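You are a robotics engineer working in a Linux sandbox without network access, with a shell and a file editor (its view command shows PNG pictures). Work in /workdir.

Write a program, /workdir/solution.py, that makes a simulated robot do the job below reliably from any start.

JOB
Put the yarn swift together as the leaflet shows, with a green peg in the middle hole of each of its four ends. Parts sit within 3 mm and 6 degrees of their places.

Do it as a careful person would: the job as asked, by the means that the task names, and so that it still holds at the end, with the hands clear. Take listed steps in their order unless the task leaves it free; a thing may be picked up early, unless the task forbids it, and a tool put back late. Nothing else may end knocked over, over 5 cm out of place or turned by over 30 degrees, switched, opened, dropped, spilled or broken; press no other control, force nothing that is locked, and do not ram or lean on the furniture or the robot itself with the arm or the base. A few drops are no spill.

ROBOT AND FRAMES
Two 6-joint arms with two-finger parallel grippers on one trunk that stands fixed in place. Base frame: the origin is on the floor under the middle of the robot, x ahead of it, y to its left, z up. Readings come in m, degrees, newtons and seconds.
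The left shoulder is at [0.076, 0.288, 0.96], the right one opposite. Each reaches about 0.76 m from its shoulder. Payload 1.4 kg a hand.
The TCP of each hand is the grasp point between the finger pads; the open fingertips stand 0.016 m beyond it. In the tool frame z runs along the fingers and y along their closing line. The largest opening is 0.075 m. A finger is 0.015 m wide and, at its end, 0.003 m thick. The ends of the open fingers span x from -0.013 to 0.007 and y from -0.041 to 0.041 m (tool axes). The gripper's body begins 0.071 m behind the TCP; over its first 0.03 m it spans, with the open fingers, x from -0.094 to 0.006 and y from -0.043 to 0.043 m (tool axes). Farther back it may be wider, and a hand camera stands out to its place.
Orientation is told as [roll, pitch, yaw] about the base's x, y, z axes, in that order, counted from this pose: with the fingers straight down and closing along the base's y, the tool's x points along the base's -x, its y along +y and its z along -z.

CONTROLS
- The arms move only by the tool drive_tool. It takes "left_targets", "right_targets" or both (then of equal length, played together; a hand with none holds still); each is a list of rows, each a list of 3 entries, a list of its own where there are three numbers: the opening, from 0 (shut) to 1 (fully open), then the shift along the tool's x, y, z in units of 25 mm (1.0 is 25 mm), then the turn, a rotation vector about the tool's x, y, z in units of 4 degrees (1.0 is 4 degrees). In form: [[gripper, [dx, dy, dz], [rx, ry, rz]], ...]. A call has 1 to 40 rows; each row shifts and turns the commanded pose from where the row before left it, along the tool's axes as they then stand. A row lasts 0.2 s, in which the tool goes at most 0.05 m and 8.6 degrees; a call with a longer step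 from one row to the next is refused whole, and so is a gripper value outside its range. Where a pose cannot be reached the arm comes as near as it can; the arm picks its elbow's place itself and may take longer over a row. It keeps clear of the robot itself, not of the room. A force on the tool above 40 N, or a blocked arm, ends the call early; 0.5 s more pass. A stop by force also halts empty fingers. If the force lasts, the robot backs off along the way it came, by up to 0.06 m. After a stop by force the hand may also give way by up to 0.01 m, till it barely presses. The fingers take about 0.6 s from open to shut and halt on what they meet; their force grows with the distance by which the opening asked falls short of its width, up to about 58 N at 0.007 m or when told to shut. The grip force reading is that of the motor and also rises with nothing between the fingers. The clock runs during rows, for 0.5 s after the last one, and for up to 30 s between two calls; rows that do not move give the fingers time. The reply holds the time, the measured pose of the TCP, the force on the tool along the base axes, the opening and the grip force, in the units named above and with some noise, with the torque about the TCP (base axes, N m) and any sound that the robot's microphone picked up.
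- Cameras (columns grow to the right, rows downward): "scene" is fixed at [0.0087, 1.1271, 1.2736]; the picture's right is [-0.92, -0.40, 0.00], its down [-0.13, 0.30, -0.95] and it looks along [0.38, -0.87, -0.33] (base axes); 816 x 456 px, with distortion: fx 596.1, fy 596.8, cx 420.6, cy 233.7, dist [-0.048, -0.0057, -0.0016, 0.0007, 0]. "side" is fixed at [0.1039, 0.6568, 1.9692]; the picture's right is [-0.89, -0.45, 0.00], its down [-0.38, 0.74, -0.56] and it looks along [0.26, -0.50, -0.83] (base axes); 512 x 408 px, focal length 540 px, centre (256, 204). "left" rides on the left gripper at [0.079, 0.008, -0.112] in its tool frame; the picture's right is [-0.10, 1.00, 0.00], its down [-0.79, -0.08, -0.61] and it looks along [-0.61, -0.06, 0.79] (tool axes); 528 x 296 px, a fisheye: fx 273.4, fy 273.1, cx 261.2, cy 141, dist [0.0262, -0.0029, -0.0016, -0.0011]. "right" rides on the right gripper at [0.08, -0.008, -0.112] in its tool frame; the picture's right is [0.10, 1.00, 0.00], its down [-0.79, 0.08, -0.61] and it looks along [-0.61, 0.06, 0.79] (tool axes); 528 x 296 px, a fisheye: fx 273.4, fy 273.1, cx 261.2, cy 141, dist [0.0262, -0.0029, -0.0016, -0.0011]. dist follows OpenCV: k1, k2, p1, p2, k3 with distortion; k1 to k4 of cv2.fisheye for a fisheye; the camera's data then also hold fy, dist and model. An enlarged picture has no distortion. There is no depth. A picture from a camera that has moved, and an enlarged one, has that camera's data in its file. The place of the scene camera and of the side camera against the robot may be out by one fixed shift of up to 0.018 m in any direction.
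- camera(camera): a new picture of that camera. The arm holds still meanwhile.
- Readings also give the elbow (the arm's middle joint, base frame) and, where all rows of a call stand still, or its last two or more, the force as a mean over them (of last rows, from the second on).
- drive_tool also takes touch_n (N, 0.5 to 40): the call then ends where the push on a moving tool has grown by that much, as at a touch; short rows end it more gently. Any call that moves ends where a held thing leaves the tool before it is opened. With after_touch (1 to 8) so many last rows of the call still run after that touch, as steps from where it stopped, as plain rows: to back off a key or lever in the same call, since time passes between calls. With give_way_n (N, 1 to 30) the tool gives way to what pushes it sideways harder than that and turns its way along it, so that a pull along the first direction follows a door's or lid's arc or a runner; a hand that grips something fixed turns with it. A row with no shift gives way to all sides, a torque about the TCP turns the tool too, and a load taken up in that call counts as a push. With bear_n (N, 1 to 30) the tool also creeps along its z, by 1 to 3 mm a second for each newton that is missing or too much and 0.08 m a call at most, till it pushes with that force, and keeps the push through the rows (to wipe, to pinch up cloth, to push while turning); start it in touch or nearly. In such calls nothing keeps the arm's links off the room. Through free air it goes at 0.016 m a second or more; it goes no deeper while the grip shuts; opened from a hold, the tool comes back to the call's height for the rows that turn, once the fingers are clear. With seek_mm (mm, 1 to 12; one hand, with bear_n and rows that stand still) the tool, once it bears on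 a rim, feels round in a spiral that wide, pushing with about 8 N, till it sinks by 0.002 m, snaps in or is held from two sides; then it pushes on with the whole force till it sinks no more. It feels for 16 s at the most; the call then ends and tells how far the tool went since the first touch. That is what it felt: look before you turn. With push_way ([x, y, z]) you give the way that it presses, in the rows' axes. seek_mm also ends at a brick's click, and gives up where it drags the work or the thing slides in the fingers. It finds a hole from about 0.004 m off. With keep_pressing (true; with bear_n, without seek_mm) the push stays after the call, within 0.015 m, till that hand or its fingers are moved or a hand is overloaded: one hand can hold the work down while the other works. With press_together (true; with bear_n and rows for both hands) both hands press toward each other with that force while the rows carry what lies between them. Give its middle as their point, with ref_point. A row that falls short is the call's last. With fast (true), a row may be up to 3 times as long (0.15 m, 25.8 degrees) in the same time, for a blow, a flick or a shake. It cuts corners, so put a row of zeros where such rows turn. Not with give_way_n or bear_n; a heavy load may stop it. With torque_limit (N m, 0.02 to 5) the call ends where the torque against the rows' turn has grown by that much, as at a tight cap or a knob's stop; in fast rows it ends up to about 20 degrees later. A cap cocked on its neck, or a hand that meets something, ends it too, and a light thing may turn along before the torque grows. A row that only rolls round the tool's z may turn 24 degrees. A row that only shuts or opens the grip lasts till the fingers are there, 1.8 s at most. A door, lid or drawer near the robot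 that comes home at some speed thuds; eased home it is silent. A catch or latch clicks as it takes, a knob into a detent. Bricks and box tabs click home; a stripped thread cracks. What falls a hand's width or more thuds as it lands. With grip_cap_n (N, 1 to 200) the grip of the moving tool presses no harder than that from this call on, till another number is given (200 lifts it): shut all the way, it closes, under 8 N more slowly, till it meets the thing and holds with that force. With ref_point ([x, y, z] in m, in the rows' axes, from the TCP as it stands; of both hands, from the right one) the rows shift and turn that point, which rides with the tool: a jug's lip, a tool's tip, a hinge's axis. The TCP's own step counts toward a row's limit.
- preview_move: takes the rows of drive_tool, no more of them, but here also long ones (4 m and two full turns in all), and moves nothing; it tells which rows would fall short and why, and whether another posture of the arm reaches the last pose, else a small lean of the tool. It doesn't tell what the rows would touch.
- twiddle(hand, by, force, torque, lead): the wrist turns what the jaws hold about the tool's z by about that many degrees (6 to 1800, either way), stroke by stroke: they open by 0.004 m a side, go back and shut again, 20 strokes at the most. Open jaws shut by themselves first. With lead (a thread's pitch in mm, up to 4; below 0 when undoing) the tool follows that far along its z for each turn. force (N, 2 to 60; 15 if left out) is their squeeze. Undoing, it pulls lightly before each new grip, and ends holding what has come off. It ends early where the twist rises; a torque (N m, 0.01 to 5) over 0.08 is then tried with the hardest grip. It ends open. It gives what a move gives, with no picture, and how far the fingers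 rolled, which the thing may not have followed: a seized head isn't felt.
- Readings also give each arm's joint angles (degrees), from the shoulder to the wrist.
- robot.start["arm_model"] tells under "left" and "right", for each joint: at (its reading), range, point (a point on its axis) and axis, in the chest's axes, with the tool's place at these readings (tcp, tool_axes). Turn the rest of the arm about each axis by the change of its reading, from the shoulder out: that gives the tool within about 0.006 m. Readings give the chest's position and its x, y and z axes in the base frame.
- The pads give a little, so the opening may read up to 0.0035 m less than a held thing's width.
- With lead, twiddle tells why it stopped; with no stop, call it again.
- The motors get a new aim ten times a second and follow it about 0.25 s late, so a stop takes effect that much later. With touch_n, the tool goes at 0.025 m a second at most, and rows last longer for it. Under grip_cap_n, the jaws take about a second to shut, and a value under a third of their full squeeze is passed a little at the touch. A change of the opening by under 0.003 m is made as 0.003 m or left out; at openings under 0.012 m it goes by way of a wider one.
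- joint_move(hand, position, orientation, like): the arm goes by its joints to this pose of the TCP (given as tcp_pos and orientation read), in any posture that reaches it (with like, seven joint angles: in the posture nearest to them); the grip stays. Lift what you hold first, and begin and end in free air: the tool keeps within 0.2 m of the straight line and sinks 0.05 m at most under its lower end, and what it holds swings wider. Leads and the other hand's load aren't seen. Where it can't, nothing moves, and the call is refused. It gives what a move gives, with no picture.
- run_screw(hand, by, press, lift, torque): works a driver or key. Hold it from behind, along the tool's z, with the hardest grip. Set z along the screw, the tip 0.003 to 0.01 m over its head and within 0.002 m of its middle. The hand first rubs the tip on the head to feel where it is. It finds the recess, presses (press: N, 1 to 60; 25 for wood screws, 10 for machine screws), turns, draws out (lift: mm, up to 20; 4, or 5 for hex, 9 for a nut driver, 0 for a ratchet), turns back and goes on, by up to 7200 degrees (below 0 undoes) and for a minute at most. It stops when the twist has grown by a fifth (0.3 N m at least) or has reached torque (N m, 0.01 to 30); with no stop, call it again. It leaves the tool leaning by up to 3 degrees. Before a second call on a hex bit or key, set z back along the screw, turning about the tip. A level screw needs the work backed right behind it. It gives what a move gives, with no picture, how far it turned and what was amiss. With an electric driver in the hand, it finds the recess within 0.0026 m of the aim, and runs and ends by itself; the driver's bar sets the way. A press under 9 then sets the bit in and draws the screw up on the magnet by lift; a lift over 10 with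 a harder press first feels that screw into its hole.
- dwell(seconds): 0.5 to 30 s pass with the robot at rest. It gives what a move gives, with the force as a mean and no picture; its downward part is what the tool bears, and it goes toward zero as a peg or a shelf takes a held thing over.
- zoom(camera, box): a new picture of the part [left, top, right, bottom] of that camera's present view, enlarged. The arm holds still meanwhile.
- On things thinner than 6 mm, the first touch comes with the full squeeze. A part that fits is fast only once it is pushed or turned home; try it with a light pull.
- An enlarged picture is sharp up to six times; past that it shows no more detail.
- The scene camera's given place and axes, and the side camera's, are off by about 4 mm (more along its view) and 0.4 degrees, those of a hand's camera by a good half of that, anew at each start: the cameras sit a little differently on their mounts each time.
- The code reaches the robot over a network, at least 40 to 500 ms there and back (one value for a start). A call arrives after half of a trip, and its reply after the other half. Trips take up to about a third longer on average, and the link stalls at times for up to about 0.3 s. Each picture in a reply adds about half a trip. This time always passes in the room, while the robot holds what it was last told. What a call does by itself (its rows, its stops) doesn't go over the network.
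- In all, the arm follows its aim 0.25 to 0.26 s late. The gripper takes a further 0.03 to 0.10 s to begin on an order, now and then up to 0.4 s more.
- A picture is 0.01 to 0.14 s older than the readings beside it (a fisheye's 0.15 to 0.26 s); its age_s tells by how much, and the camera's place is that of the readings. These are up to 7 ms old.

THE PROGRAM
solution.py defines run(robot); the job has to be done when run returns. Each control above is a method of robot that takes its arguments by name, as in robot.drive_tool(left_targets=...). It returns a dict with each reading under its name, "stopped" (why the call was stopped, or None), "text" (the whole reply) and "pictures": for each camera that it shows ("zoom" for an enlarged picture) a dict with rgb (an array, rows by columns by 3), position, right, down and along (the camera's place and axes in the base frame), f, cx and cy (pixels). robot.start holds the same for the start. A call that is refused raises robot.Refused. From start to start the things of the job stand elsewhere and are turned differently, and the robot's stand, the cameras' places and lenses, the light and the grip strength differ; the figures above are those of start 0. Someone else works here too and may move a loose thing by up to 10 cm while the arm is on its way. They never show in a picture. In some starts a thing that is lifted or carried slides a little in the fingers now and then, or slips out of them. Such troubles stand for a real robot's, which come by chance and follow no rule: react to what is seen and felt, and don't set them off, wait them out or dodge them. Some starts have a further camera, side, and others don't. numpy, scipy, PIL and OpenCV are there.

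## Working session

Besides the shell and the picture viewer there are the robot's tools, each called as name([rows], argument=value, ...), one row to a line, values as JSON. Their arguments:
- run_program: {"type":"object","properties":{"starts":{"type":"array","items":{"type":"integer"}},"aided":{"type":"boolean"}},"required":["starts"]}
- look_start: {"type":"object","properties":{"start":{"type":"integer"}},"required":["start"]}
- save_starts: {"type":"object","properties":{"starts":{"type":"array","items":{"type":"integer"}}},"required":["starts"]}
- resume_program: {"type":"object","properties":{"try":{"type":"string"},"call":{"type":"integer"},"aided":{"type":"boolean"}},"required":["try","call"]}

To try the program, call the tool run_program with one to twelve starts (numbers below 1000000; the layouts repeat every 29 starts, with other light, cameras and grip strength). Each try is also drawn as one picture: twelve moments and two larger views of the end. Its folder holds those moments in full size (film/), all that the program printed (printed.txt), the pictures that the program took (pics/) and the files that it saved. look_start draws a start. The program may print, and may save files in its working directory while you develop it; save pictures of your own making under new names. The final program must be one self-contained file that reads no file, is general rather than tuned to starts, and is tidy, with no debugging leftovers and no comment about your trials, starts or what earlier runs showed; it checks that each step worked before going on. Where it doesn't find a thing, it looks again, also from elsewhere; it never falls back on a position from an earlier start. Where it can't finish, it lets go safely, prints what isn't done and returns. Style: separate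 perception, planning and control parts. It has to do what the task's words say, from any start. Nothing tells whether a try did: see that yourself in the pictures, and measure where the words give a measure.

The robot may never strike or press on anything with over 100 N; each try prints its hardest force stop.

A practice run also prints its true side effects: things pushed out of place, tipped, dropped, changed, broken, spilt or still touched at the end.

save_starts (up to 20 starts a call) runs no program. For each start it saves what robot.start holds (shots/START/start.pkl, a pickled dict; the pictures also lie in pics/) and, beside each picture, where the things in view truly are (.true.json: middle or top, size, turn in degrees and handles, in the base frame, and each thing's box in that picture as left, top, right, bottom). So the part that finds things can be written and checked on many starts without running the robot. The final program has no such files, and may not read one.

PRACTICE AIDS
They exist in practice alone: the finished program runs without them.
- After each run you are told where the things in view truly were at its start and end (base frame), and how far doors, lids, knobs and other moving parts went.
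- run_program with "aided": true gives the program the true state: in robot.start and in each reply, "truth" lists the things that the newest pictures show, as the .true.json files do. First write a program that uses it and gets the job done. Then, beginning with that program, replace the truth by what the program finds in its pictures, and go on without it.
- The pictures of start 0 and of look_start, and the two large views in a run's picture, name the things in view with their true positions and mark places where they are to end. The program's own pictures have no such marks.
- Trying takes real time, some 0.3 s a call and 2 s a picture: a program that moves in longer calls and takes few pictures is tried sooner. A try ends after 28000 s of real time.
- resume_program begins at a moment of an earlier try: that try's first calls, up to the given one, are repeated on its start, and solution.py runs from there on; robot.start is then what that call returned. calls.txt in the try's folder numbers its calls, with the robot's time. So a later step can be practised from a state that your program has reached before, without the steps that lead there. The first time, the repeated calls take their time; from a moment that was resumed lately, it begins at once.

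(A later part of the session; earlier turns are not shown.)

```bash
cd /workdir; cat src/c_planning.py
```

```text
# ======================================================================================
# Planning
# ======================================================================================

SIDES = {"left": 1, "right": -1}
PEG_HOLE = HOLE_OFFSETS[1]
DISC_SEAT = (BAR_HEIGHT + DISC_HEIGHT) / 2
ARM_SEAT = BAR_HEIGHT + DISC_HEIGHT
CLASH = 100.0           # the cost from which on a plan may touch something on its way
FITTING_ROOM = 10.0     # the margin that an arm needs to move finely
SHIFTING_COST = 15.0    # what it takes to be worth moving the base before building on it


@dataclass
class Grip:
    """A way to hold a part."""
    tool: np.ndarray    # the tool's pose in the part's frame
    width: float
    opening: float      # of the fingers on the way to the part and away from it
    depth: float        # how far the fingertips reach down past the part's top
    spins: tuple        # the turns about its axis that leave the part the same
    cost: float
    fine: bool = True   # whether the part can be fitted in this grip, and not only be shifted


@dataclass
class Transfer:
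    """How one hand takes a part, turned by spin about its axis, and sets it down again."""
    arm: ArmModel
    grip: Grip
    spin: float
    seat_spin: float
    cost: float


@dataclass
class Drag:
    """How one hand draws a part over the table with its shut fingertips."""
    arm: ArmModel
    tool: np.ndarray    # the tool's pose, from the part's place along the room's axes
    way: np.ndarray


def on_fingertips(tool):
    """The tool's pose, shifted so that the lowest corner of the fingertips is at the origin."""
    z, rear, front, _ = FINGER_SECTIONS[0]
    return shift(*-min(carry(tool, [(rear, 0, z), (front, 0, z)]), key=lambda corner: corner[2])) @ tool


def grip_at(x, tip_height, tilt):
    """The tool pose whose lowest fingertip corner is at this height."""
    return shift(x, 0, tip_height + on_fingertips(pointing(tilt))[2, 3]) @ pointing(tilt)


def grips_for(shape):
    """The grips that suit a part."""
    around = tuple(range(0, 360, 15))
    if shape is DISC:
        return [Grip(grip_at(-0.012 * np.sin(np.radians(tilt)) - 0.002, -0.0035, tilt), 2 * DISC_RADIUS, 0.066,
                     0.01, around, (tilt / 12)**2, fine=tilt < 30) for tilt in (5, 15, 22, 28, 35, 42, 47)]
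    if shape is SEATED_PEG:
        return [Grip(grip_at(0.0, PEG_LENGTH - depth, tilt), 2 * PEG_RADIUS, 0.04, depth, around,
                     ((tilt - 15) / 10)**2 + 100 * (0.05 - depth))
                for tilt in (10, 20, 28, 35, 42) for depth in (0.05, 0.03)]
    if shape is PEG:    # lying; fingers that lean toward the tenon can stand it up
        return [Grip(inverse(LYING) @ grip_at(x, -0.0055, tilt), 2 * PEG_RADIUS, 0.036, 0.014,
                     tuple(range(0, 360, 10)), abs(tilt + 32) / 10, fine=tilt < -20 and x > 0.06)
                for x in (0.065, 0.025) for tilt in (-32, -25, -10, 5, 20, 28, 35, 42)]
    return [Grip(grip_at(-offset, -0.0045, tilt), BAR_WIDTH, 0.052, 0.014, (0, 180),
                 ((tilt - 15) / 9)**2 + 700 * (offset - 0.048))
            for tilt in (5, 15, 25, 35) for offset in (0.048, 0.065)]


def reach_cost(margin, room=0.0):
    return np.where(margin > 2, np.maximum(38 - margin, 0)**2 / 30 + CLASH * (margin < room), np.inf)


def crowding_cost(tool, opening, things):
    """The cost of having the hand close to things; beyond CLASH if it would touch them."""
    fingers, body = (carry(tool, points) for points in gripper_points(opening))
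    boards, others = ([item for item in things if (item.shape is BOARD) == flat] for flat in (True, False))
    floor = min(fingers[:, 2].min() - TABLE, nearest_gap(fingers, boards), body[:, 2].min() - TABLE, nearest_gap(body, boards))
    gap = min(nearest_gap(fingers, others), nearest_gap(body, others) - 0.005, 10 * floor)
    return 2000 * max(0.0, 0.012 - gap) if gap > 0 else CLASH - 5000 * gap


def crossing_cost(side, tool):
    """The cost of reaching over toward the other arm where that one rests; beyond CLASH if they would meet."""
    other = next(other for other in SIDES if other != side)
    across = SIDES[other] * tool[1, 3]
    if across < 0.1:
        return 0.0
    gap = balls_gap(arm_balls(side, np.array([tool, raised(tool, 0.1)])), arm_balls(other, rest_pose(other)[None]))
    return 100 * (across - 0.1) + CLASH * (gap < 0.02)


def spin_costs(arm, poses, grip):
    """For each spin, what it costs the arm to have the tool at a part in all these poses; and the first tool pose."""
    tools = np.array([[pose @ turn("z", spin) @ grip.tool for spin in grip.spins] for pose in poses])
    costs = reach_cost(np.minimum(arm.margin(tools), arm.margin(raised(tools, 0.05))).min(axis=0), FITTING_ROOM)
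    costs = costs + 0.02 * abs(arm.read_joints(tools[0])[0][:, 5])
    costs[tools[0, :, 2, 3] - abs(tools[0, :, 2, 1]) * grip.opening < TABLE] = np.inf
    return costs, tools[0]


def best_spin(arm, poses, grip, things):
    """The cheapest way to have the tool at a part in the first pose, and go on to the others: cost and spin."""
    costs, tools = spin_costs(arm, poses, grip)
    best = (np.inf, 0.0)
    for k in np.argsort(costs):
        if costs[k] < best[0]:
            cost = costs[k] + crowding_cost(tools[k], grip.opening, things) + crossing_cost(arm.side, tools[k])
            best = min(best, (cost, grip.spins[k]))
    return best


def ways_to_take(arms, item, things, fitting=True):
    """The beginnings of transfers: for each hand and grip, the easiest way to take the item."""
    takes = []
    for arm, grip in itertools.product(arms, [grip for grip in grips_for(item.shape) if grip.fine or not fitting]):
        cost, spin = best_spin(arm, [item.pose], grip, things)
        takes.append(Transfer(arm, grip, spin, spin, cost + grip.cost))
    return takes


def plan_transfer(takes, seats, things, fitting=True):
    """The easiest way to end one of these transfers at the first seat and go on to the others, or None."""
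    best, limit = None, 2 * CLASH
    for take in takes:
        if take.cost < limit and (take.grip.fine or not fitting):
            cost, spin = best_spin(take.arm, seats, take.grip, things)
            if take.cost + cost < limit:
                best = replace(take, seat_spin=spin, cost=take.cost + cost)
                limit = best.cost
    return best


def stances(arm, seat, grip, things, heights):
    """The easy ways to have the tool at a seated peg: cost, spin, and the room the arm takes at these heights over it."""
    return [(cost + crowding_cost(tool, grip.opening, things), spin,
             arm_balls(arm.side, np.array([raised(tool, height) for height in heights])))
            for spin, cost, tool in zip(grip.spins, *spin_costs(arm, [seat], grip)) if cost < CLASH]


def plan_steadied(arms, takes, seat, handle, things):
    """The easiest way to end one of these transfers at a seat while the other hand holds the handle, a seated peg.

    Returns the transfer, whose cost includes that of the hold, and the hold; or None.
    """
    best, limit = None, CLASH
    for worker, helper in itertools.permutations(arms):
        puts = [(replace(take, seat_spin=spin, cost=take.cost + cost), balls)
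                for take in takes if take.arm is worker and take.grip.fine and take.cost < CLASH
                for cost, spin, balls in stances(worker, seat, take.grip, things, (0.0, 0.06, 0.12))]
        holds = [(Transfer(helper, grip, spin, spin, 0.5 * (cost + grip.cost)), balls)
                 for grip in grips_for(SEATED_PEG) if puts
                 for cost, spin, balls in stances(helper, handle.pose, grip, things, (0.0, 0.09))]
        for (put, its_balls), (hold, other_balls) in itertools.product(puts, holds):
            if put.cost + hold.cost < limit:
                gap = balls_gap(its_balls, other_balls)
                cost = put.cost + hold.cost + 1000 * max(0.0, 0.04 - gap)
                if gap > 0.012 and cost < limit:
                    best, limit = (replace(put, cost=cost), hold), cost
    return best


def plan_pegs(arms, scene, pegs, seats):
    """The order in which these pegs best go to the seats, of which the first and the last two share an arm.

    The first two pegs go into different arms, so that each can be held while its arm gets the other one;
    the first is also held while the second goes in.
    """
    @functools.cache
    def cost(seat, filled):
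        peg, seated = scene.things[pegs[len(filled)]], {k: Item(SEATED_PEG, seats[k]) for k in filled}
        handle = seated.pop(seat ^ 1 if seat ^ 1 in filled else min(filled, default=None), None)
        things = scene.besides(*pegs[:len(filled) + 1]) + list(seated.values())
        takes = ways_to_take(arms, peg, things)
        if handle:
            plans = plan_steadied(arms, takes, seats[seat], handle, things)
            return plans[0].cost if plans else 3 * CLASH
        transfer = plan_transfer(takes, [seats[seat]], things)
        return transfer.cost if transfer else 3 * CLASH

    return min((order for order in itertools.permutations(range(4)) if order[0] ^ 1 != order[1]),
               key=lambda order: sum(cost(seat, frozenset(order[:k])) for k, seat in enumerate(order)))


def table_points(scene, inset, step):
    """Points that are surely well on the table: those within the span of the two boards."""
    rim = np.concatenate([carry(board.pose, board.shape.edges["point"]) for board in scene.boards()])
    span = cv2.convexHull(rim[:, :2].astype(np.float32))
    return [(x, y) for x in np.arange(0.3, 0.66, step) for y in np.arange(-0.27, 0.28, step)
            if cv2.pointPolygonTest(span, (x, y), True) > inset]


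def plan_relay(arms, scene, name, takes, seats):
    """A place from which the part can be taken for fitting, and the one of the transfers that gets it there; or None."""
    item, things = scene.things[name], scene.besides(name)
    points = item.shape.edges["point"][::3]
    middle = shift(*np.mean(item.shape.bounds(), axis=0))
    attitude = (LYING if item.shape.colour == GREEN else np.eye(4)) @ inverse(middle)
    yaws, rest = range(0, 360, 360 if item.shape is DISC else 45), TABLE - carry(attitude, points)[:, 2].min()
    places = [level(x, y, rest, yaw) @ attitude for x, y in table_points(scene, 0.05, 0.04) for yaw in yaws]
    places = [place for place in places if nearest_gap(carry(place, points) * (1, 1, 0) + (TABLE + 0.003) * UP, things) > 0.02]
    if item.shape is PEG and lean_of(item.pose) > 86:
        places += [swayed((item.pose @ middle)[:3, 3], np.radians([0, 0, 0, 0, 0, yaw])) @ item.pose for yaw in yaws[1:]]
    onward = [plan_transfer(ways_to_take(arms, replace(item, pose=place), things), seats, things) for place in places]
    best = (2 * CLASH, None)
    for cost, k in sorted((plan.cost, k) for k, plan in enumerate(onward) if plan and plan.cost < CLASH):
        transfer = cost < best[0] and plan_transfer(takes, [places[k]], things, fitting=False)
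        if transfer and cost + transfer.cost < best[0]:
            best = cost + transfer.cost, (places[k], transfer)
    return best[1]


def plan_drag(arms, scene, name):
    """How to draw a flat part nearer to an arm, best with a corner of the fingertips in its bore; or None."""
    item, things = scene.things[name], scene.besides(name)
    arm = min(arms, key=lambda arm: np.linalg.norm(item.place - ARM_ROOT[arm.side]))
    away = (item.place - ARM_ROOT[arm.side]) * (1, 1, 0)
    bearing = np.degrees(np.arctan2(away[1], away[0]))
    rim = carry(raised(item.pose, 0.002), item.shape.edges["point"][::3])
    ways = []
    for aside in (0, 20, -20, 40, -40, 60, -60):
        steps = -np.arange(0.005, 0.13, 0.005)[:, None] * turn("z", bearing + aside)[:3, 0]
        ways += list(itertools.takewhile(lambda way: nearest_gap(rim + way, things) > 0.002, steps))[2:][::-3]

    def cost(tool, way):
        tools = [shift(*item.place + share * way) @ tool for share in (0, 1)]
        return sum(reach_cost(arm.margin(raised(pose, 0.02)), FITTING_ROOM) + crowding_cost(pose, 0.0, things)
                   for pose in tools)

    ways.sort(key=lambda way: np.linalg.norm(away + way) + 0.1 * np.linalg.norm(way))
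    for lead, way in itertools.product((0.0, 0.012), ways):
        touch = shift(*lead * unit(way)) @ level(0, 0, rim[:, 2].max() - 0.002 - item.place[2], bearing)
        tool = min((touch @ on_fingertips(pointing(tilt) @ turn("z", spin))
                    for tilt in range(40, 70, 4) for spin in (-75, -60, -45, 45, 60, 75)), key=lambda tool: cost(tool, way))
        if cost(tool, way) < CLASH:
            return Drag(arm, tool, way)
    return None


def footprint():
    """Points around the crossed feet."""
    bar = np.array([(x, y * BAR_WIDTH, 0) for x in np.linspace(-0.5, 0.5, 13) * FOOT_LENGTH for y in (-0.5, 0.5)])
    return np.r_[bar, carry(turn("z", 90), bar)]


def site_costs(sites, bar_arm, peg_arm, boards, loose):
    """What it would cost to build the swift with its base at each of these poses."""
    def cheapest(arm, seats, shape, spins):
        margins = [(arm.margin(raised(seats @ turn("z", spin) @ grip.tool, 0.04)), grip.cost)
                   for grip in grips_for(shape) for spin in spins]
        return np.min([np.minimum(reach_cost(margin), CLASH - margin) + cost for margin, cost in margins], axis=0)

    costs = sum(2 * cheapest(bar_arm, sites @ level(0, 0, ARM_SEAT, yaw), FOOT, (0, 180)) for yaw in (0, 90))
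    for yaw in range(0, 360, 90):
        holes = (sites @ turn("z", yaw) @ shift(PEG_HOLE, 0, ARM_SEAT + BAR_HEIGHT / 2))[:, :3, 3]
        away = holes - ARM_ROOT[peg_arm.side]
        seats = np.tile(np.eye(4), (len(sites), 1, 1))
        seats[:, :3, 3] = holes
        seats[:, :3, :3] = Rotation.from_rotvec(np.outer(np.arctan2(away[:, 1], away[:, 0]), UP)).as_matrix()
        costs = costs + cheapest(peg_arm, seats, SEATED_PEG, (0,))
    feet = (footprint() @ sites[:, :3, :3].transpose(0, 2, 1) + sites[:, None, :3, 3]).reshape(-1, 3)
    gaps = [np.ones(len(feet))]
    for item in boards + loose:
        feet[:, 2] = item.place[2] - 0.002 * (item.shape is BOARD)
        gaps.append(item.shape.distance(carry(inverse(item.pose), feet)) - 0.02 * (item.shape is DISC))
    gap = np.min(gaps, axis=0).reshape(len(sites), -1).min(axis=1)
    return costs + np.where(gap > 0.012, 1000 * np.maximum(0.03 - gap, 0), np.inf)


def plan_site(arms, scene):
    """Where to bring the base, between the boards, so that it suits both arms; None if it may stay."""
    base, boards = scene.things["base"], scene.boards()
    loose = [item for item in scene.besides("base", *BOARDS) if not item.held]
    bar_arm, peg_arm = sorted(arms, key=lambda arm: -SIDES[arm.side] * scene.things["lower arm"].place[1])
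    sites = np.array([level(x, y, TABLE + BAR_HEIGHT / 2, yaw) for yaw in range(0, 180, 15)
                      for x, y in table_points(scene, carry(turn("z", yaw), footprint())[:, 0].max() - 0.005, 0.015)])
    costs = site_costs(np.r_[base.pose[None], sites], bar_arm, peg_arm, boards, loose)
    outside = np.linalg.norm(sites[:, :3, 3] - base.place, axis=1).min() > 0.02
    best, takes = (costs[0] + CLASH * outside, None), ways_to_take(arms, base, scene.besides("base"))
    for k in np.argsort(costs[1:])[:40]:
        if costs[k + 1] + SHIFTING_COST < best[0]:
            transfer = plan_transfer(takes, [sites[k]], scene.besides("base"))
            if transfer:
                best = min(best, (costs[k + 1] + SHIFTING_COST + 0.2 * transfer.cost, k), key=lambda pair: pair[0])
    return None if best[1] is None else sites[best[1]]


def rest_pose(side):
    return level(0.24, 0.34 * SIDES[side], TABLE + 0.28) @ pointing(10)


def overview(arm, point, swing=0.0):
    """A tool pose from which the hand's camera has the surroundings of the point in clear view."""
    away = np.subtract(point[:2], ARM_ROOT[arm.side][:2])
    target = level(*point[:2], TABLE + 0.04, np.degrees(np.arctan2(away[1], away[0])) + swing)
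    poses = np.array([target @ pointing(tilt) @ turn("y", -sight) @ shift(z=-distance) @ turn("y", sight)
                      @ shift(*-CAMERA_PLACE) for distance in (0.45, 0.4, 0.35) for sight in (17, 11)
                      for tilt in (25, 20, 30, 15, 10, 38)])
    poses = poses[poses[:, 2, 3] > TABLE + 0.19]
    return poses[np.argmax(np.minimum(arm.margin(poses), 11))]


def blend(side, start, end, shares):
    """Poses on the straight line between two, turning as the joints would."""
    first, last = joints_of(side, np.array([start, end]))[0]
    poses = [forward(side, first + share * (last - first)) for share in shares]
    return [rigid(pose[:3, :3], start[:3, 3] + share * (end - start)[:3, 3]) for pose, share in zip(poses, shares)]


def plan_route(arm, start, goal, opening, load, things):
    """Waypoints to the goal: straight if the way is free, else as little higher as needed."""
    points = np.concatenate([*gripper_points(opening), load])

    def gap(poses):
        return nearest_gap(np.concatenate([carry(pose, points) for pose in poses]), things)

    needed = min(0.018, 0.9 * gap([start]), 0.9 * gap([goal]))
    for lift in np.arange(0.0, 0.2, 0.02):
        height = min(start[2, 3], goal[2, 3]) + lift
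        first, last = (raised(pose, max(0.0, height - pose[2, 3])) for pose in (start, goal))
        if gap(blend(arm.side, first, last, np.linspace(0, 1, 25))) >= needed:
            break
    return [first, last, goal]
```

```bash
cd /workdir; cat src/d_control.py; sed -n 1,330p src/e_job.py
```

```text
# ======================================================================================
# Control
# ======================================================================================

ROW_SHIFT, ROW_TURN, ROWS_PER_CALL = 0.025, 4.0, 40
SOFT_GRIP, FULL_GRIP = 3, 200
LARGEST_LAG = spread(20, 25, 4, 4)
WIDE_VIEW = np.radians([-41, -31, 41, 31])


class Mishap(Exception):
    """A step went wrong in a way that calls for a fresh look and another go."""


class SwiftLost(Mishap):
    """The swift is not where it was last seen."""


class Hand:
    """One arm with its gripper and camera; all poses are true ones, as far as they are known."""

    def __init__(self, robot, side):
        self.robot, self.side, self.arm = robot, side, ArmModel(side)
        self._note(robot.start)
        shot = robot.start["pictures"][side]
        self.focal, self.centre, self.size = shot["f"], (shot["cx"], shot["cy"]), shot["rgb"].shape[1::-1]
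        self.mount = self.told_mount = inverse(self.read) @ camera_pose(shot)
        self.aim, self.order = self.read, min(1.0, self.opening / FULL_OPENING)
        self.lag, self.trail, self.gains = np.zeros(6), np.zeros(6), None

    def _note(self, reply):
        angles = reply[f"{self.side}_orientation"]
        self.read = rigid(Rotation.from_euler("xyz", angles, degrees=True).as_matrix() @ FINGERS_DOWN,
                          reply[f"{self.side}_tcp_pos"])
        self.opening = reply[f"{self.side}_gripper_width"]

    @property
    def pose(self):
        return self.arm.true_pose(self.read)

    @property
    def eye(self):
        return (self.pose @ self.mount)[:3, 3]

    @property
    def strain(self):
        """By how much the aim lies beyond the reading, apart from the joints' play; a push or the arm's weight cause it."""
        return sway_between(self.read, forward(self.side, joints_of(self.side, self.aim)[0] - self.trail))

    @property
    def bears_down(self):
        return self.strain[2] < -0.0045

    def _drive(self, aims, **options):
        """Sends the commanded pose through the aims; returns whether the arm could reach them all."""
        aims = [self.aim, *aims, aims[-1]]
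        steps = [untwist(inverse(first) @ second) for first, second in zip(aims, aims[1:])]
        rows = [[self.order, (step[:3] / ROW_SHIFT).tolist(), (np.degrees(step[3:]) / ROW_TURN).tolist()]
                for step in steps]
        for step in np.diff(joints_of(self.side, np.array(aims))[0], axis=0):
            self.trail = np.clip(self.trail + step, -JOINT_PLAY, JOINT_PLAY)
        reached = True
        for first in range(0, len(rows), ROWS_PER_CALL):
            reply = self.robot.drive_tool(**{f"{self.side}_targets": rows[first:first + ROWS_PER_CALL]}, **options)
            self._note(reply)
            if reply["stopped"]:
                self.aim = self.read
                raise Mishap(f"the {self.side} hand was stopped ({reply['stopped']})")
            reached &= "out of reach" not in reply["text"]
        reached &= np.all(abs(sway_between(self.read, aims[-1])) < LARGEST_LAG)
        self.aim = aims[-1] if reached else self.read
        return reached

    def _glide(self, waypoints, pace):
        """Rows' aims through the waypoints, easing in and out of each leg.

        The arm strays from its readings where the joints' errors change quickly, so it goes slowly there.
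        """
        aims, start, shares = [], self.aim, np.linspace(0, 1, 9)
        for end in waypoints:
            poses = blend(self.side, start, end, shares)
            joints, errors = joints_of(self.side, np.array(poses))[0], [self.arm.joint_errors(pose) for pose in poses]
            steps = np.c_[np.array([apart(*pair) for pair in zip(poses, poses[1:])]) / (pace, 4),
                          np.diff(joints, axis=0) / 4.5, np.diff(errors, axis=0) / 0.6]
            rows = np.r_[0, np.cumsum(abs(steps).max(axis=1))]
            count = int(np.ceil(rows[-1] - 0.01))
            eased = rows[-1] * (1 - np.cos(np.pi * np.arange(1, count) / max(count, 1))) / 2
            aims += blend(self.side, start, end, np.interp(eased, rows, shares)) + [end] * (count > 0)
            start = end
        return aims or [start]

    def move(self, *waypoints, pace=0.025):
        """Goes through free air; returns whether it has come near the last waypoint."""
        for path in (waypoints, waypoints[-1:]):
            if self._drive(self._glide([self.arm.read_pose(pose) for pose in path], pace)):
                break
        return apart(self.pose, waypoints[-1])[0] < 0.03

    def nudge(self, goal, pace=0.008, touching=False):
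        """Goes to a pose nearby, making up for the arm's sag and for the play of joints that turn back."""
        start = joints_of(self.side, self.aim)[0] - self.trail
        if not touching:
            self.lag = np.clip(self.strain, -spread(8, 8, 3, 3), spread(8, 15, 3, 3))
        goal = self.arm.read_pose(goal)
        end = joints_of(self.side, swayed(goal[:3, 3], self.lag) @ goal)[0]
        trail = np.where(abs(end - start) > JOINT_PLAY / 4, np.sign(end - start) * JOINT_PLAY, self.trail)
        self._drive(self._glide([forward(self.side, joints + trail) for joints in (start, end)], pace))

    def give(self, point):
        """The motion by which the soft arm yields to one newton that pushes up at the point."""
        joints, tip = joints_of(self.side, self.read)[0], self.pose[:3, 3]
        slopes = np.array([sway_between(self.read, forward(self.side, joints + 0.01 * step)) for step in np.eye(6)])
        slopes /= np.radians(0.01)
        return slopes.T @ (slopes @ np.r_[UP, np.cross(point - tip, UP)] / JOINT_STIFFNESS)

    def press(self, point, force):
        """Pushes straight down at the point with about this force, and lets up again."""
        low = swayed(self.aim[:3, 3], -force * self.give(point)) @ self.aim
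        self._drive(blend(self.side, self.aim, low, [0.2, 0.4, 0.6, 0.8, 1, 1, 1, 0.6, 0.3, 0]))

    def stir(self, radius):
        """Circles sideways about the present aim, to free a part that rests on a rim."""
        angles = np.radians(np.arange(0, 481, 40))
        self._drive([shift(radius * np.cos(angle), radius * np.sin(angle)) @ self.aim for angle in angles] + [self.aim])

    def set_opening(self, opening):
        self.order = opening / FULL_OPENING
        self._drive([self.aim] * 3)

    def shut_softly(self):
        """Closes the fingers slowly until they touch, and only then squeezes."""
        self.order = 0.0
        for force in (SOFT_GRIP, FULL_GRIP):
            self._drive([self.aim], grip_cap_n=force)

    def wait(self, seconds):
        self._note(self.robot.dwell(seconds=seconds))

    def view_of(self, points):
        """The angles, left, top, right and bottom, within which the camera sees the points."""
        local = carry(inverse(self.pose @ self.mount), points)
        angles = unit(local[:, :2]) * np.arctan2(np.hypot(local[:, 0], local[:, 1]), local[:, 2])[:, None]
        return np.r_[angles.min(axis=0) - 0.05, angles.max(axis=0) + 0.05]

    def picture(self, reckoning, view):
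        box = np.clip(view * self.focal + np.tile(self.centre, 2), 0, np.tile(self.size, 2))
        shot = self.robot.zoom(camera=self.side, box=[int(edge) for edge in box])["pictures"]["zoom"]
        self.read = camera_pose(shot) @ inverse(self.told_mount)
        picture = Picture(shot, self.mount, *reckoning.expect(self.arm, self.read), self.opening, self.gains)
        self.gains = picture.gains
        return picture

    def recentre(self, offset):
        """Takes in that the camera shows the middle of the jaws this far along the tool's y."""
        self.mount = shift(y=-offset) @ self.mount
        self.arm.errors[self.arm.TOOL] += (0, 1000 * offset, 0)


SURVEY_POINTS = [(0.45, 0.3), (0.45, 0.03), (0.58, 0.32), (0.72, 0.4), (0.6, 0.05), (0.36, 0.28), (0.33, 0.03)]


class Unfinished(Exception):
    """The job cannot be taken any further."""


@dataclass
class Load:
    """What the working hand holds."""
    name: str
    plan: Transfer
    pose: np.ndarray    # in the tool frame
    origin: np.ndarray  # where it was taken from
    slopes: dict = field(default_factory=dict)  # of the swift's arms, as this hand saw them before it touched them


class Workplace:
    """The two hands, what they know of the table, and their ways of moving and looking about."""

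    def __init__(self, robot):
        self.hands = {side: Hand(robot, side) for side in SIDES}
        self.arms = [hand.arm for hand in self.hands.values()]
        self.scene = Scene()
        self.reckoning = Reckoning(self.arms, self.scene)
        self.hand = None    # the hand at work
        self.load = None

    def travel(self, goal):
        hand, load, points = self.hand, self.load, np.zeros((0, 3))
        if load:
            points = carry(load.pose, self.scene.things[load.name].shape.edges["point"][::3])
        obstacles = self.scene.obstacles(load and load.name)
        return hand.move(*plan_route(hand.arm, hand.pose, goal, hand.opening, points, obstacles))

    def park(self):
        if self.hand:
            self.travel(rest_pose(self.hand.side))
        self.hand = None

    def use(self, side):
        if self.hand is not self.hands[side]:
            self.park()
            self.hand = self.hands[side]
        return self.hand

    def look(self, view=WIDE_VIEW, unsure=(), missing=(), swift_lost=False, far=False):
        """Takes a picture, updates the scene and the arms' models; returns the names seen.

        Unless it looks far, it leaves out distant things that were once seen from nearer.
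        """
        scene, hand, load = self.scene, self.hand, self.load
        picture = hand.picture(self.reckoning, view)
        if load:
            shape = scene.things[load.name].shape
            doubt = spread((0.4, 1), 0.5, (0.7, 1.5), 0.7 if shape.boxes else 0.01)
            scene.things[load.name] = Item(shape, picture.tool @ load.pose, doubt, True, inverse(load.pose)[:3, 3])
        sighting = Sighting(picture, scene)
        if swift_lost:
            sighting.find_swift()
        new = [name for name in missing if sighting.discover(name)]
        scene.things.update(sighting.items)
        limit = FARTHEST_VIEW if far else NEAR_VIEW
        near = [name for name, item in scene.things.items() if name not in BOARDS and not item.held
                and picture.remoteness(item.place) < max(limit, 1.2 * item.remoteness)]
        if scene.built and np.hypot(*(hand.pose - scene.swift)[:2, 3]) < ARM_LENGTH / 2:
            near += scene.built
        guesses = {name: scene.expected(name) for name in scene.things if name in new + near or load and name == load.name}
        for name in unsure:
            guess = scene.expected(name)
            guesses[name] = replace(guess, spread=spread(3, 3, 3, 3 if guess.shape.boxes else 0.01))
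        for name in [*new, *unsure]:
            if name not in scene.built:
                self.reckoning.forget(name)
        sighting.recognise(guesses, unsure)
        self.reckoning.learn(hand.arm, hand.read, sighting.picture.tool, sighting.items, guesses)
        motion = hand.pose @ inverse(sighting.picture.tool)
        scene.update({name: item.moved(motion) for name, item in sighting.items.items()}, unsure)
        if load and load.name in sighting.items:
            load.pose = inverse(hand.pose) @ scene.things[load.name].pose
        return set(sighting.items)

    def missing(self):
        return [name for name in SHAPES if name not in self.scene.things]

    def survey(self, least=0):
        """Looks the table over with both hands until every thing is found."""
        views = itertools.product((0, 35, -35), SURVEY_POINTS, ("right", "left"))
        for count, (swing, (x, y), side) in enumerate(views):
            if count >= least and not self.missing():
                return
            hand = self.use(side)
            self.travel(overview(hand.arm, (x, y * SIDES[side]), swing))
            self.look(missing=self.missing(), far=True)
        raise Unfinished("could not find the " + ", ".join(self.missing()))

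    def lose(self, name, place):
        self.scene.built.pop(name, None)
        self.scene.things.pop(name)
        self.scene.lost[name] = place

    def search(self, name):
        """Looks for a thing that is no longer where it was: nearby first, then all over."""
        place = self.scene.lost[name]
        hand = self.use(min(SIDES, key=lambda side: np.linalg.norm(place - ARM_ROOT[side])))
        for swing in (0, 40, -40):
            self.travel(overview(hand.arm, place, swing))
            if name in self.look(missing=[name], far=True):
                return
        self.survey()

    def views_of_swift(self, unsure=()):
        """Looks at the swift from side after side, even if it was shifted or its arms have spun; yields the names seen."""
        scene = self.scene
        wanted = [name for name in (*FEET, *ARMS) if name in scene.built and name not in unsure]
        for swing in (0, 35, -35, 65, -65):
            self.travel(overview(self.hand.arm, scene.swift[:3, 3], swing))
            for swift_lost in (False, True):
                before = scene.swift, scene.spin
                seen = self.look(unsure=unsure, swift_lost=swift_lost, far=True)
                if wanted[-1] in seen and len(seen & set(wanted)) >= min(2, len(wanted)):
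                    yield seen
                    break
                scene.swift, scene.spin = before
                scene.arrange(scene.built)

    def search_swift(self):
        if not any(self.views_of_swift()):
            raise Unfinished("could not find the swift")


# ======================================================================================
# The job
# ======================================================================================

@dataclass(eq=False)
class Step:
    """A part and where it belongs."""
    name: str
    place: np.ndarray   # the part's final pose, in the frame of its host
    host: str           # the part that it goes into; None for the swift's axis or the table
    gate: float         # its height over that place where it meets the pin or the hole
    handles: tuple = ()     # the steps whose pegs the other hand can hold the arms by; first that of the same arm


@dataclass
class Misfit:
    """How a part stands to its seat."""
    height: float
    miss: np.ndarray    # of its leading end from the seat's axis, along the room's x and y
    lean: float
    twist: float

    @classmethod
    def of(cls, item, seat):
        local = inverse(seat) @ item.pose
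        end = carry(local, (0, 0, -TENON_LENGTH * (item.shape is PEG))) * (1, 1, 0)
        return cls(local[2, 3], (seat[:3, :3] @ end)[:2], lean_of(local),
                   abs(wrap(yaw_of(local), 180)) if item.shape.boxes else 0.0)


class Builder(Workplace):
    """Takes the parts one by one and fits them."""

    def __init__(self, robot):
        super().__init__(robot)
        self.helper = None  # while the other hand steadies the swift: that hand, its load and the load's step

    def seat(self, step):
        """The part's place on its host as that was last seen."""
        return (self.scene.things[step.host].pose if step.host else self.scene.swift) @ step.place

    @staticmethod
    def hosts(step):
        """The parts that show where the seat is."""
        return {step.host} if step.host else set(FEET)

    def level_seat(self, step, turned=0.0):
        """The part's place with the swift at rest, and its arms turned on by this much."""
        swift = self.scene.swift
        rest = self.scene.place_of(step.host) if step.host else swift
        return swift @ turn("z", turned) @ inverse(swift) @ rest @ step.place

    def seats(self, step):
        """Where the hand has to bring the part: a peg also turns the arms back square."""
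        return [self.level_seat(step, turned) for turned in (0.0, -self.scene.spin)[:1 + (step.name in PEGS)]]

    def steadied(self, step, takes):
        """How a peg can be fitted while the arms are held by another one: the transfer, its step and its hold; or None."""
        scene = self.scene
        for handle in step.handles:
            plans = handle.name in scene.built and plan_steadied(
                self.arms, takes, self.level_seat(step), scene.things[handle.name], scene.besides(step.name, handle.name))
            if plans:
                return plans[0], handle, plans[1]
        return None

    def tool_at(self, seat, height):
        """The tool pose that holds the load this high over the seat."""
        return raised(seat, height) @ turn("z", self.load.plan.seat_spin) @ inverse(self.load.pose)

    # ---- taking and letting go

    def spot_again(self, name):
        """Makes sure that a thing is still where the hand is going."""
        if name not in self.look():
            self.hand.move(raised(self.hand.pose, 0.03))
            if name in self.scene.built:
                raise SwiftLost("the swift is not where it was")
            self.lose(name, self.scene.things[name].place)
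            raise Mishap(f"the {name} is not where it was")

    def reach_for(self, name, plan, exactly):
        """Brings the open fingers round the part, looking before every step."""
        hand, grip, things = self.use(plan.arm.side), plan.grip, self.scene.things
        self.scene.reorient(name, plan.spin)
        clear, lined_up = grip.depth + 0.012, False
        hand.set_opening(grip.opening)
        self.travel(raised(things[name].pose @ grip.tool, clear + 0.04))
        for count in range(16):
            if lined_up:
                self.look()     # from this low the part may be hard to make out
            else:
                self.spot_again(name)
            grasp = things[name].pose @ grip.tool
            off = (hand.pose - grasp)[:3, 3]
            aside, angle = np.hypot(*off[:2]), apart(hand.pose, grasp)[1]
            centred = abs(off @ grasp[:3, 1]) < 0.0007 and abs(hand.pose - grasp)[2, 1] < np.radians(0.8)
            if np.linalg.norm(off) < 0.0018 + 0.0002 * count and angle < 2 + 0.1 * count:
                if centred or not exactly or count > 9:
                    return
            if aside > 0.015 and off[2] < clear - 0.005:
                hand.nudge(raised(hand.pose, clear - off[2]))
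            lined_up = off[2] < clear + 0.01 and aside < 0.0045 and angle < 4
            hand.nudge(raised(grasp, 0.0 if lined_up else clear))
        raise Mishap(f"the hand did not get to the {name}")

    def take(self, step, plan):
        """Grips a part, and lifts it unless it is on the pin or in its hole already."""
        name, scene, started = step.name, self.scene, self.is_started(step)
        self.reach_for(name, plan, exactly=started)
        hand, item = self.hand, scene.things[name]
        if started and not item.shape.boxes:
            plan = replace(plan, seat_spin=yaw_of(inverse(self.seat(step)) @ item.pose))
        if started:
            hand.shut_softly()
        else:
            hand.set_opening(0.0)
        if abs(hand.opening - plan.grip.width) > 0.005:
            hand.set_opening(plan.grip.opening)
            raise Mishap(f"the fingers did not close on the {name}")
        load = self.load = Load(name, plan, inverse(hand.pose) @ item.pose, item.pose, scene.slopes())
        scene.built.pop(name, None)
        if item.shape is SEATED_PEG:
            scene.things[name] = replace(item, shape=PEG)
            if item.place[2] < TABLE + SOCKET_TOP + 0.005:
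                scene.sockets.append(Item(SOCKET, item.pose))
        if not started:
            hand.move(raised(hand.pose, 0.04), pace=0.008)
        if name in self.watch_load():
            offset = carry(load.pose, plan.grip.tool[:3, 3])[1]
            hand.recentre(offset)
            load.pose = shift(y=-offset) @ load.pose

    def holds(self):
        return self.hand.opening > self.load.plan.grip.width - 0.008

    def watch_load(self, view=WIDE_VIEW):
        """Looks at the held part and what is around it; returns the names seen."""
        if not self.holds():
            raise Mishap(f"the {self.load.name} has slipped out")
        return self.look(view)

    def let_go(self):
        hand, name, grip, things = self.hand, self.load.name, self.load.plan.grip, self.scene.things
        shape, pose = things[name].shape, hand.pose @ self.load.pose
        things[name] = Item(SEATED_PEG if shape is PEG and lean_of(pose) < 45 else shape, pose)
        self.load = None
        hand.set_opening(grip.opening)
        hand.move(raised(hand.pose, grip.depth + 0.04), pace=0.012)

    def leave_in_place(self, step):
        self.let_go()
        self.scene.built[step.name] = self.scene.built.get(step.host, np.eye(4)) @ step.place

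    def put_back(self):
        self.load.plan = replace(self.load.plan, seat_spin=0.0)
        self.set_down(self.load.origin)

    def set_down(self, place):
        """Sets the held part on the table, lets go of it and sees where it has come to rest."""
        name = self.load.name
        self.travel(self.tool_at(place, 0.03))
        for _ in range(6):
            self.watch_load()
            height = self.scene.things[name].place[2] - place[2, 3]
            if height < 0.0015:
                break
            self.hand.nudge(self.tool_at(place, 0.004 if height > 0.015 else -0.002))
        self.let_go()
        if name not in self.look(unsure=[name]):
            self.lose(name, place[:3, 3])

    def drag(self, name, plan):
        """Draws a flat part nearer with the shut fingertips."""
        hand, things = self.use(plan.arm.side), self.scene.things

        def touch(height):
            return shift(*things[name].place + height * UP) @ plan.tool

        hand.set_opening(0.0)
        self.travel(touch(0.06))
        for height in (0.02, 0.006, 0.005):
            self.look()
            hand.nudge(touch(height))
        hand.nudge(touch(-0.007))
        hand.nudge(shift(*plan.way) @ touch(-0.007), touching=True)
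        hand.move(raised(hand.pose, 0.05), pace=0.012)
        hand.set_opening(FULL_OPENING)
        self.lose(name, things[name].place + plan.way)

    def fetch(self, step):
        """Takes a part for fitting or, if it lies badly for that, brings it to lie better."""
        name, scene, seats, started = step.name, self.scene, self.seats(step), self.is_started(step)
        scene.settle(name)
        takes = ways_to_take(self.arms, scene.things[name], scene.besides(name), fitting=False)
        plans = not started and self.steadied(step, takes)
        plan = plans[0] if plans else plan_transfer(takes, seats, scene.besides(name))
        if not started and (not plan or plan.cost > CLASH):
            if scene.things[name].remoteness > NEAR_VIEW and name not in scene.lost:
```

```bash
cd /workdir; sed -n 331,731p src/e_job.py
```

```text
                return self.lose(name, scene.things[name].place)    # so that it is looked at from nearer
            relay = plan_relay(self.arms, scene, name, takes, seats)
            drag = name == "disc" and (not relay or relay[1].cost > CLASH) and plan_drag(self.arms, scene, name)
            if drag:
                return self.drag(name, drag)
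            if relay:
                self.take(step, relay[1])
                return self.set_down(relay[0])
        if not plan:
            raise Unfinished(f"the {name} is out of reach")
        self.take(step, plan)

    # ---- fitting

    def measure(self, step, close=True):
        """The held part's misfit, from one picture that shows both the part and its seat."""
        view = WIDE_VIEW
        if close and step.name in PEGS:
            around = carry(self.seat(step), corners((-0.04, -0.04, 0), (0.04, 0.04, 0)))
            view = self.hand.view_of(np.r_[around, carry(self.hand.pose @ self.load.pose, [(0, 0, PEG_LENGTH + 0.005)])])
        for view in (view, WIDE_VIEW):
            seen = self.watch_load(view)
            if step.name in seen and seen & self.hosts(step):
                return Misfit.of(self.scene.things[step.name], self.seat(step))
        if step.name in seen:
            raise SwiftLost("the swift is not where it was")
        raise Mishap(f"the {step.name} cannot be made out between the fingers")

    def carry_over(self, step):
        """Brings the held peg over its place, higher than the seated ones."""
        if not self.travel(self.tool_at(self.level_seat(step), step.gate + PEG_LENGTH + 0.015)):
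            raise Mishap(f"the hand did not get over the {step.name}'s place")

    def steady(self, step, handle, plan):
        """Has the other hand hold a seated peg.

        An arm tips at a light touch, and as it springs back it shakes the loose pegs out.
        """
        worker, load = self.hand, self.load
        if worker.pose[1, 3] * SIDES[worker.side] < 0:    # it stands in the other arm's way
            self.carry_over(step)
        self.hand, self.load, self.scene.other_hand = self.hands[plan.arm.side], None, [Item(HAND, worker.pose)]
        try:
            self.take(handle, plan)
        finally:
            self.helper = self.hand, self.load, handle
            self.hand, self.load, self.scene.other_hand = worker, load, [Item(HAND, self.hand.pose)]

    def ease_off(self, step):
        """Moves a held peg in its hole until it hangs just clear of its arm and the arms lie as they did at rest.

        Arms that drop back level, even by half a degree, can shake the loose pegs out.
        """
        scene, load, last = self.scene, self.load, np.inf
        for count in range(10):
            seen = [name for name in self.look() if scene.things[name].doubt[4, 4] < np.radians(0.4)**2]
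            tilt = sum((slope - load.slopes[name] for name, slope in scene.slopes().items() if name in seen), 0 * UP)
            lift = Misfit.of(scene.things[step.name], self.seat(step)).height
            if lift > 0.0006 and np.linalg.norm(tilt) < np.radians(0.45) and np.linalg.norm(tilt - last) < np.radians(0.08):
                load.slopes, tilt = scene.slopes(), 0 * UP      # the arms no longer follow the hand, so they are at rest
            lift, last = np.clip(lift, 0.0, 0.01 if count < 6 else 0.0009), tilt    # in the end, a peg that binds may stay high
            if np.linalg.norm(tilt) < np.radians(0.16 + 0.02 * count) and lift < 0.0018 + 0.0001 * count:
                return
            levelled = swayed(scene.things["disc"].place, np.r_[0, 0, 0, np.cross(UP, tilt)]) @ self.hand.pose
            self.hand.nudge(raised(levelled, 0.0009 - lift), pace=0.002)

    def dismiss_helper(self):
        """Has the other hand level the arm that it holds, let go and wait aside."""
        if not self.helper:
            return
        worker, load = self.hand, self.load
        (self.hand, self.load, handle), self.helper = self.helper, None
        self.scene.other_hand = [Item(HAND, worker.pose)]
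        try:
            if self.load:
                self.ease_off(handle)
                self.leave_in_place(handle)
            else:
                self.hand.move(raised(self.hand.pose, 0.07), pace=0.012)
            self.park()
        finally:
            self.hand, self.load, self.scene.other_hand = worker, load, []

    def prepare(self, step):
        """Plans anew for the held part, since the swift may have been moved; returns whether it is still held.

        It has the arm steadied where that can be done, and sets the part down if this grip will no longer do.
        """
        name, load, scene, seats = step.name, self.load, self.scene, self.seats(step)
        takes = [replace(load.plan, cost=0.0)]
        plans = self.steadied(step, takes)
        if plans:
            load.plan = plans[0]
            self.steady(step, *plans[1:])
            return True
        plan = plan_transfer(takes, seats, scene.besides(name))
        relay = (not plan or plan.cost > CLASH) and name not in PEGS and plan_relay(self.arms, scene, name, takes, seats)
        if relay:
            load.plan = relay[1]
            self.set_down(relay[0])
            return False
        if not plan:
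            raise Unfinished(f"the {name}'s place is out of reach")
        load.plan = plan
        return True

    def approach(self, step):
        """Brings the held part near its seat, to where the camera has a free view of the pin or hole."""
        load, scene = self.load, self.scene
        shape = scene.things[step.name].shape
        if step.name in PEGS:
            if not self.helper and set(PEGS) & set(scene.built):
                self.search_swift()
            self.carry_over(step)
            self.hand.nudge(self.tool_at(self.level_seat(step), step.gate + 0.025), pace=0.02)
            return self.measure(step, close=False)
        poses = [self.tool_at(self.seat(step), step.gate + 0.025) @ shift(y=aside)
                 for aside in ((0.04, -0.04) if step.gate else (0.0,))]
        self.travel(max(poses, key=lambda pose: min(self.hand.arm.margin(pose), 1000 * nearest_gap(
            carry(pose @ load.pose, shape.edges["point"]), scene.besides(step.name, *BOARDS, *scene.built)))))
        return self.measure(step)

    def hover(self, step, aim, misfit):
        """Brings the held part to rest just over its gate, with its leading end at the aim."""
        for count in range(20):
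            height = misfit.height - step.gate
            off = np.linalg.norm(misfit.miss - aim)
            if 0.0015 < height < 0.007 and off < 0.0006 + 0.0001 * count and max(misfit.lean, misfit.twist) < 1.5:
                return
            goal = max(0.0045, 0.25 * height, min(0.012, 0.5 * off))
            self.hand.nudge(shift(*aim) @ self.tool_at(self.level_seat(step), step.gate + goal), pace=0.013)
            misfit = self.measure(step)
        raise Mishap(f"the hand did not come to rest over the {step.name}'s place")

    def dive(self, step, aim):
        """Lowers the hovering part and coaxes it down the bevel; returns how it stands then."""
        push, goal, touching, stalled, last = aim, -0.004, False, 0, np.inf
        for _ in range(8):
            self.hand.nudge(shift(*push) @ self.tool_at(self.seat(step), step.gate + goal), pace=0.015, touching=touching)
            if stalled:
                self.hand.stir(0.001 + 0.0015 * stalled)
            misfit = self.measure(step)
            height, off = misfit.height - step.gate, misfit.miss - aim
            touching, on_flat = height < 0.0012, height > -0.0005
            stalled, last = (stalled + 1) * (touching and height > last - 0.0003), height
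            if height < -0.0055 or on_flat and (stalled or np.linalg.norm(off) > 0.002) or stalled > 2:
                break
            push, goal = (push - off, height - 0.005) if touching else (aim, -0.004)
        return misfit

    def thread(self, step, misfit):
        """Gets the held part started on the pin."""
        aim = np.zeros(2)
        for _ in range(10):
            self.hover(step, aim, misfit)
            misfit = self.dive(step, aim)
            height, off = misfit.height - step.gate, np.linalg.norm(misfit.miss)
            if height < -0.0055:
                return
            if -0.0005 < height < 0.0012:   # on the flat, so it is farther off than the bevel is wide
                aim = 0.7 * aim - 0.6 * unit(misfit.miss) * max(0.0, PIN_BEVEL + 0.0005 - off)
            self.hand.nudge(raised(self.hand.pose, 0.009 - min(height, 0.0)), touching=height < 0.0012)
            misfit = self.measure(step)
        raise Unfinished(f"the {step.name} would not go in")

    def sink(self, step):
        """Lowers the held part the rest of the way and presses it home."""
        height = Misfit.of(self.scene.things[step.name], self.seat(step)).height
        for _ in range(8):
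            self.hand.nudge(self.tool_at(self.seat(step), max(height - 0.022, -0.003)), touching=True)
            if height < 0.019:
                self.hand.press(self.seat(step)[:3, 3], 3.5)
            height = self.measure(step).height
            if height < 0.002:
                return

    def dip(self, step):
        """How much lower the seat is than it would be with the arms level."""
        return (self.level_seat(step) - self.seat(step))[2, 3]

    def sound_out(self, step, touches):
        """Lifts a peg that seemed to bear on its arm at these gaps and dips, and learns from how the arm answers.

        If it did bear, it met the arm at a gap of nothing, so it is nearer or farther than it looks.
        Returns the step with its seat shifted to make up for that, and the dip of the untouched arm.
        """
        (gap, dip), felt = np.median(touches, axis=0), self.hand.bears_down
        self.hand.move(raised(self.hand.pose, 0.007 + max(0.0, -gap)), pace=0.003)
        self.measure(step)
        seat, droop = self.seat(step), max(0.0, self.dip(step))
        if felt or dip - droop > 0.0005:
            sight = seat[:3, 3] - self.hand.eye
            step = replace(step, place=step.place @ inverse(seat) @ shift(*sight * min(gap, 0.005) / sight[2]) @ seat)
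        return step, droop

    def plug_in(self, step):
        """Lowers a peg into its hole by small steps, and turns the arms square with it if they are free.

        A tenon that misses or binds tips the arm instead of sliding in. It is wiggled, and pressed once it is
        well in; the arm has to be level again before the fingers open.
        """
        stalls, presses, droop, touches = 0, 0, 0.0, []
        for count in range(80):
            if len(touches) >= 5:
                (step, droop), stalls, touches = self.sound_out(step, touches), 0, []
            misfit = self.measure(step)
            gap, tipped, askew = misfit.height - step.gate, self.dip(step) - droop, self.scene.spin * (not self.helper)
            above, inside, home = misfit.height - tipped, gap < -0.005, misfit.height < 0.0022 + 0.0002 * presses
            if home and tipped < 0.0007 and (self.helper or tipped > -0.0012) and abs(askew) < 1.5:
                return
            stalls = (stalls + 1) * ((tipped > 0.0009 or self.hand.bears_down) and not home)
            if stalls and not inside and gap < 0.009:
                touches += [(gap, self.dip(step))] * (3 if self.hand.bears_down else 1)
            if inside and stalls > 1:
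                self.hand.press(self.seat(step)[:3, 3], min(3.5 + 1.5 * presses, 8.0))
                stalls, presses = 0, presses + 1
                continue
            lined_up = np.linalg.norm(misfit.miss) < (0.0007 + 0.00002 * count if gap > 0.0005 else 0.0015)
            if gap > 0.0035 or gap > -0.0004 and not (lined_up and misfit.lean < 2):
                goal = step.gate + max(0.002, 0.25 * gap)
            elif stalls:
                goal = above if tipped < 0.002 else misfit.height - 0.0008
            elif gap > -0.002:
                goal = min(above, step.gate) - 0.0011
            elif home:
                goal = max(0.001, misfit.height - 0.0003)
            else:
                goal = max(0.001, above - 0.003)
            seat = self.level_seat(step, -np.clip(askew, -5, 5) * inside)
            wiggle = (-1)**stalls * min(0.0005 * max(stalls - 1, 0), 0.002) * unit((seat[:3, 3] - self.hand.eye)[:2])
            aside = misfit.miss if inside else wiggle   # once it is in, what is left of the miss is an error of sight
            self.hand.nudge(self.tool_at(shift(*aside) @ seat, goal - droop), pace=0.013 if gap > 0.0035 else 0.003)
        raise Mishap(f"the {step.name} would not go in")

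    def deliver(self, step):
        """Fits the held part, lets go of it and checks that it sits."""
        name, started = step.name, self.is_started(step)
        if not step.gate:
            return self.set_down(self.seat(step))
        if not started and not self.prepare(step):
            return
        misfit = None if started else self.approach(step)
        try:
            if name in PEGS:
                self.plug_in(step)
            else:
                if misfit:
                    self.thread(step, misfit)
                self.sink(step)
        except Mishap:
            if not self.is_started(step):   # once it is in, pulling it out again could upset the swift
                raise
        self.leave_in_place(step)
        self.dismiss_helper()
        self.inspect([step], self.look(unsure=[name]))

    def is_started(self, step):
        """Whether the part is on the pin or in its hole."""
        misfit = Misfit.of(self.scene.things[step.name], self.seat(step))
        return step.name in self.scene.built or (-0.004 < misfit.height < step.gate - 0.004
                                                 and np.linalg.norm(misfit.miss) < 0.005)

    def sits(self, step):
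        item, seat = self.scene.things[step.name], self.seat(step)
        misfit = Misfit.of(item, seat)
        if not step.gate:
            return abs(misfit.height) < 0.004 and np.linalg.norm(misfit.miss) < 0.01 and misfit.lean < 3
        off, sight = item.place - seat[:3, 3], unit(item.place - self.hand.eye)
        return np.linalg.norm(off - 0.5 * (off @ sight) * sight) < 0.0027 and misfit.lean < 4.5

    def inspect(self, steps, seen=frozenset()):
        """Looks at parts that should be in place, unless they were just seen there; strikes off those that are not."""
        scene, astray = self.scene, {}

        def unproven(steps, seen):
            shown = [step for step in steps if step.name in seen and seen & self.hosts(step) - {step.name}
                     and scene.things[step.name].seen > 60]
            astray.update({step.name: scene.things[step.name] for step in shown})
            return [step for step in steps if step not in shown or not self.sits(step)]

        steps = unproven(steps, seen)
        if steps:
            self.hand.wait(3.0)
            for seen in itertools.islice(self.views_of_swift(unsure=[step.name for step in steps]), 3):
                steps = unproven(steps, seen)
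                if not steps:
                    break
        for step in steps:
            self.lose(step.name, scene.things[step.name].place)
            if step.name in astray:
                scene.things[step.name] = astray[step.name]

    def recover(self):
        """After a mishap: notes a part that has left the fingers, and gets the hand clear."""
        hand, load = self.hand, self.load
        if load and not self.holds():
            self.load = None
            self.lose(load.name, (hand.pose @ load.pose)[:3, 3])
            hand.set_opening(load.plan.grip.opening)
        hand.move(raised(hand.pose, max(0.0, TABLE + 0.16 - hand.pose[2, 3])), pace=0.012)
        self.dismiss_helper()

    def perform(self, step):
        """Goes on with a part from however things stand, until it is in its place."""
        name, scene, shaken, swift_lost = step.name, self.scene, False, False
        for attempt in range(14):
            if attempt == 4:
                step = replace(step, handles=())    # steadying the arm may be what fails
            try:
                if shaken:
                    self.recover()
                    shaken = False
                if swift_lost:
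                    if self.load and scene.things[name].shape.boxes:    # a bar in the hand would hide the swift
                        self.put_back()
                    self.search_swift()
                    self.inspect([handle for handle in step.handles if handle.name in scene.built])
                    swift_lost = False
                    if list(scene.built) == ["base"]:
                        self.set_base()
                if not self.load:
                    if name in self.missing():
                        self.search(name)
                    if name in scene.built or not step.gate and self.sits(step):
                        return
                    self.fetch(step)
                if self.load:
                    self.deliver(step)
            except Mishap as mishap:
                print(f"Trying again: {mishap}.")
                shaken, swift_lost = True, swift_lost or isinstance(mishap, SwiftLost)
        raise Unfinished(f"the {name} does not sit in its place")

    # ---- the leaflet's steps

    def peg_steps(self):
        """The pegs, nearest first, each with its hole."""
        scene = self.scene
        holes = [(shift(way * PEG_HOLE, 0, BAR_HEIGHT / 2), arm) for arm in ARMS for way in (-1, 1)]
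        pegs = sorted(PEGS, key=lambda name: np.linalg.norm(scene.things[name].place - scene.swift[:3, 3]))
        order = plan_pegs(self.arms, scene, pegs, [scene.place_of(arm) @ place for place, arm in holes])
        steps = {k: Step(name, *holes[k], TENON_LENGTH) for name, k in zip(pegs, order)}
        for k, step in steps.items():
            step.handles = tuple(steps[k ^ other] for other in (1, 2, 3))
        return list(steps.values())

    def set_base(self):
        """Brings the lone base to where there is room to build, and both arms can reach."""
        scene, site = self.scene, plan_site(self.arms, self.scene)
        if site is not None:
            scene.swift, scene.built = site, {}
            self.perform(Step("base", np.eye(4), None, 0.0))
        base = scene.things["base"]
        scene.swift = level(*base.place[:2], TABLE + BAR_HEIGHT / 2, yaw_of(base.pose))
        scene.built["base"] = np.eye(4)

    def build(self):
        scene = self.scene
        if not scene.built:
            for side in SIDES:
                self.use(side)
            self.survey(least=4)
            self.set_base()
        self.perform(Step("cross foot", turn("z", 90), None, PIN_TOP))
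        self.perform(Step("disc", shift(z=DISC_SEAT), None, PIN_TOP - BAR_HEIGHT / 2))
        self.perform(Step("lower arm", shift(z=ARM_SEAT), None, PIN_TOP - ARM_SEAT + BAR_HEIGHT / 2))
        self.perform(Step("upper arm", turn("z", 90), "lower arm", PIN_TOP - ARM_SEAT))
        steps = self.steps = getattr(self, "steps", None) or self.peg_steps()
        for _ in range(6):
            for step in steps:
                self.perform(step)
            self.inspect([step for step in steps if step.name in scene.built])
            if abs(scene.spin) > 3:
                scene.built.pop(steps[-1].name, None)
            if all(name in scene.built for name in PEGS):
                return
        raise Unfinished("the pegs do not stay in their places")

    def undone(self):
        return [name for name in SHAPES if name not in (*BOARDS, *self.scene.built)]

    def withdraw(self):
        """Puts back whatever the hand still holds, and parks it."""
        if self.load:
            with contextlib.suppress(Mishap):
                self.put_back()
        self.dismiss_helper()
        self.park()


def run(robot):
    builder = Builder(robot)
    try:
        builder.build()
        print("The yarn swift is together.")
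    except (Unfinished, Mishap, robot.Refused) as reason:
        print(f"Not finished: {reason}. Not in place: {', '.join(builder.undone()) or 'no part that it knows of'}.")
    try:
        builder.withdraw()
    except (Mishap, robot.Refused) as reason:
        print(f"The hands are not parked: {reason}.")
```

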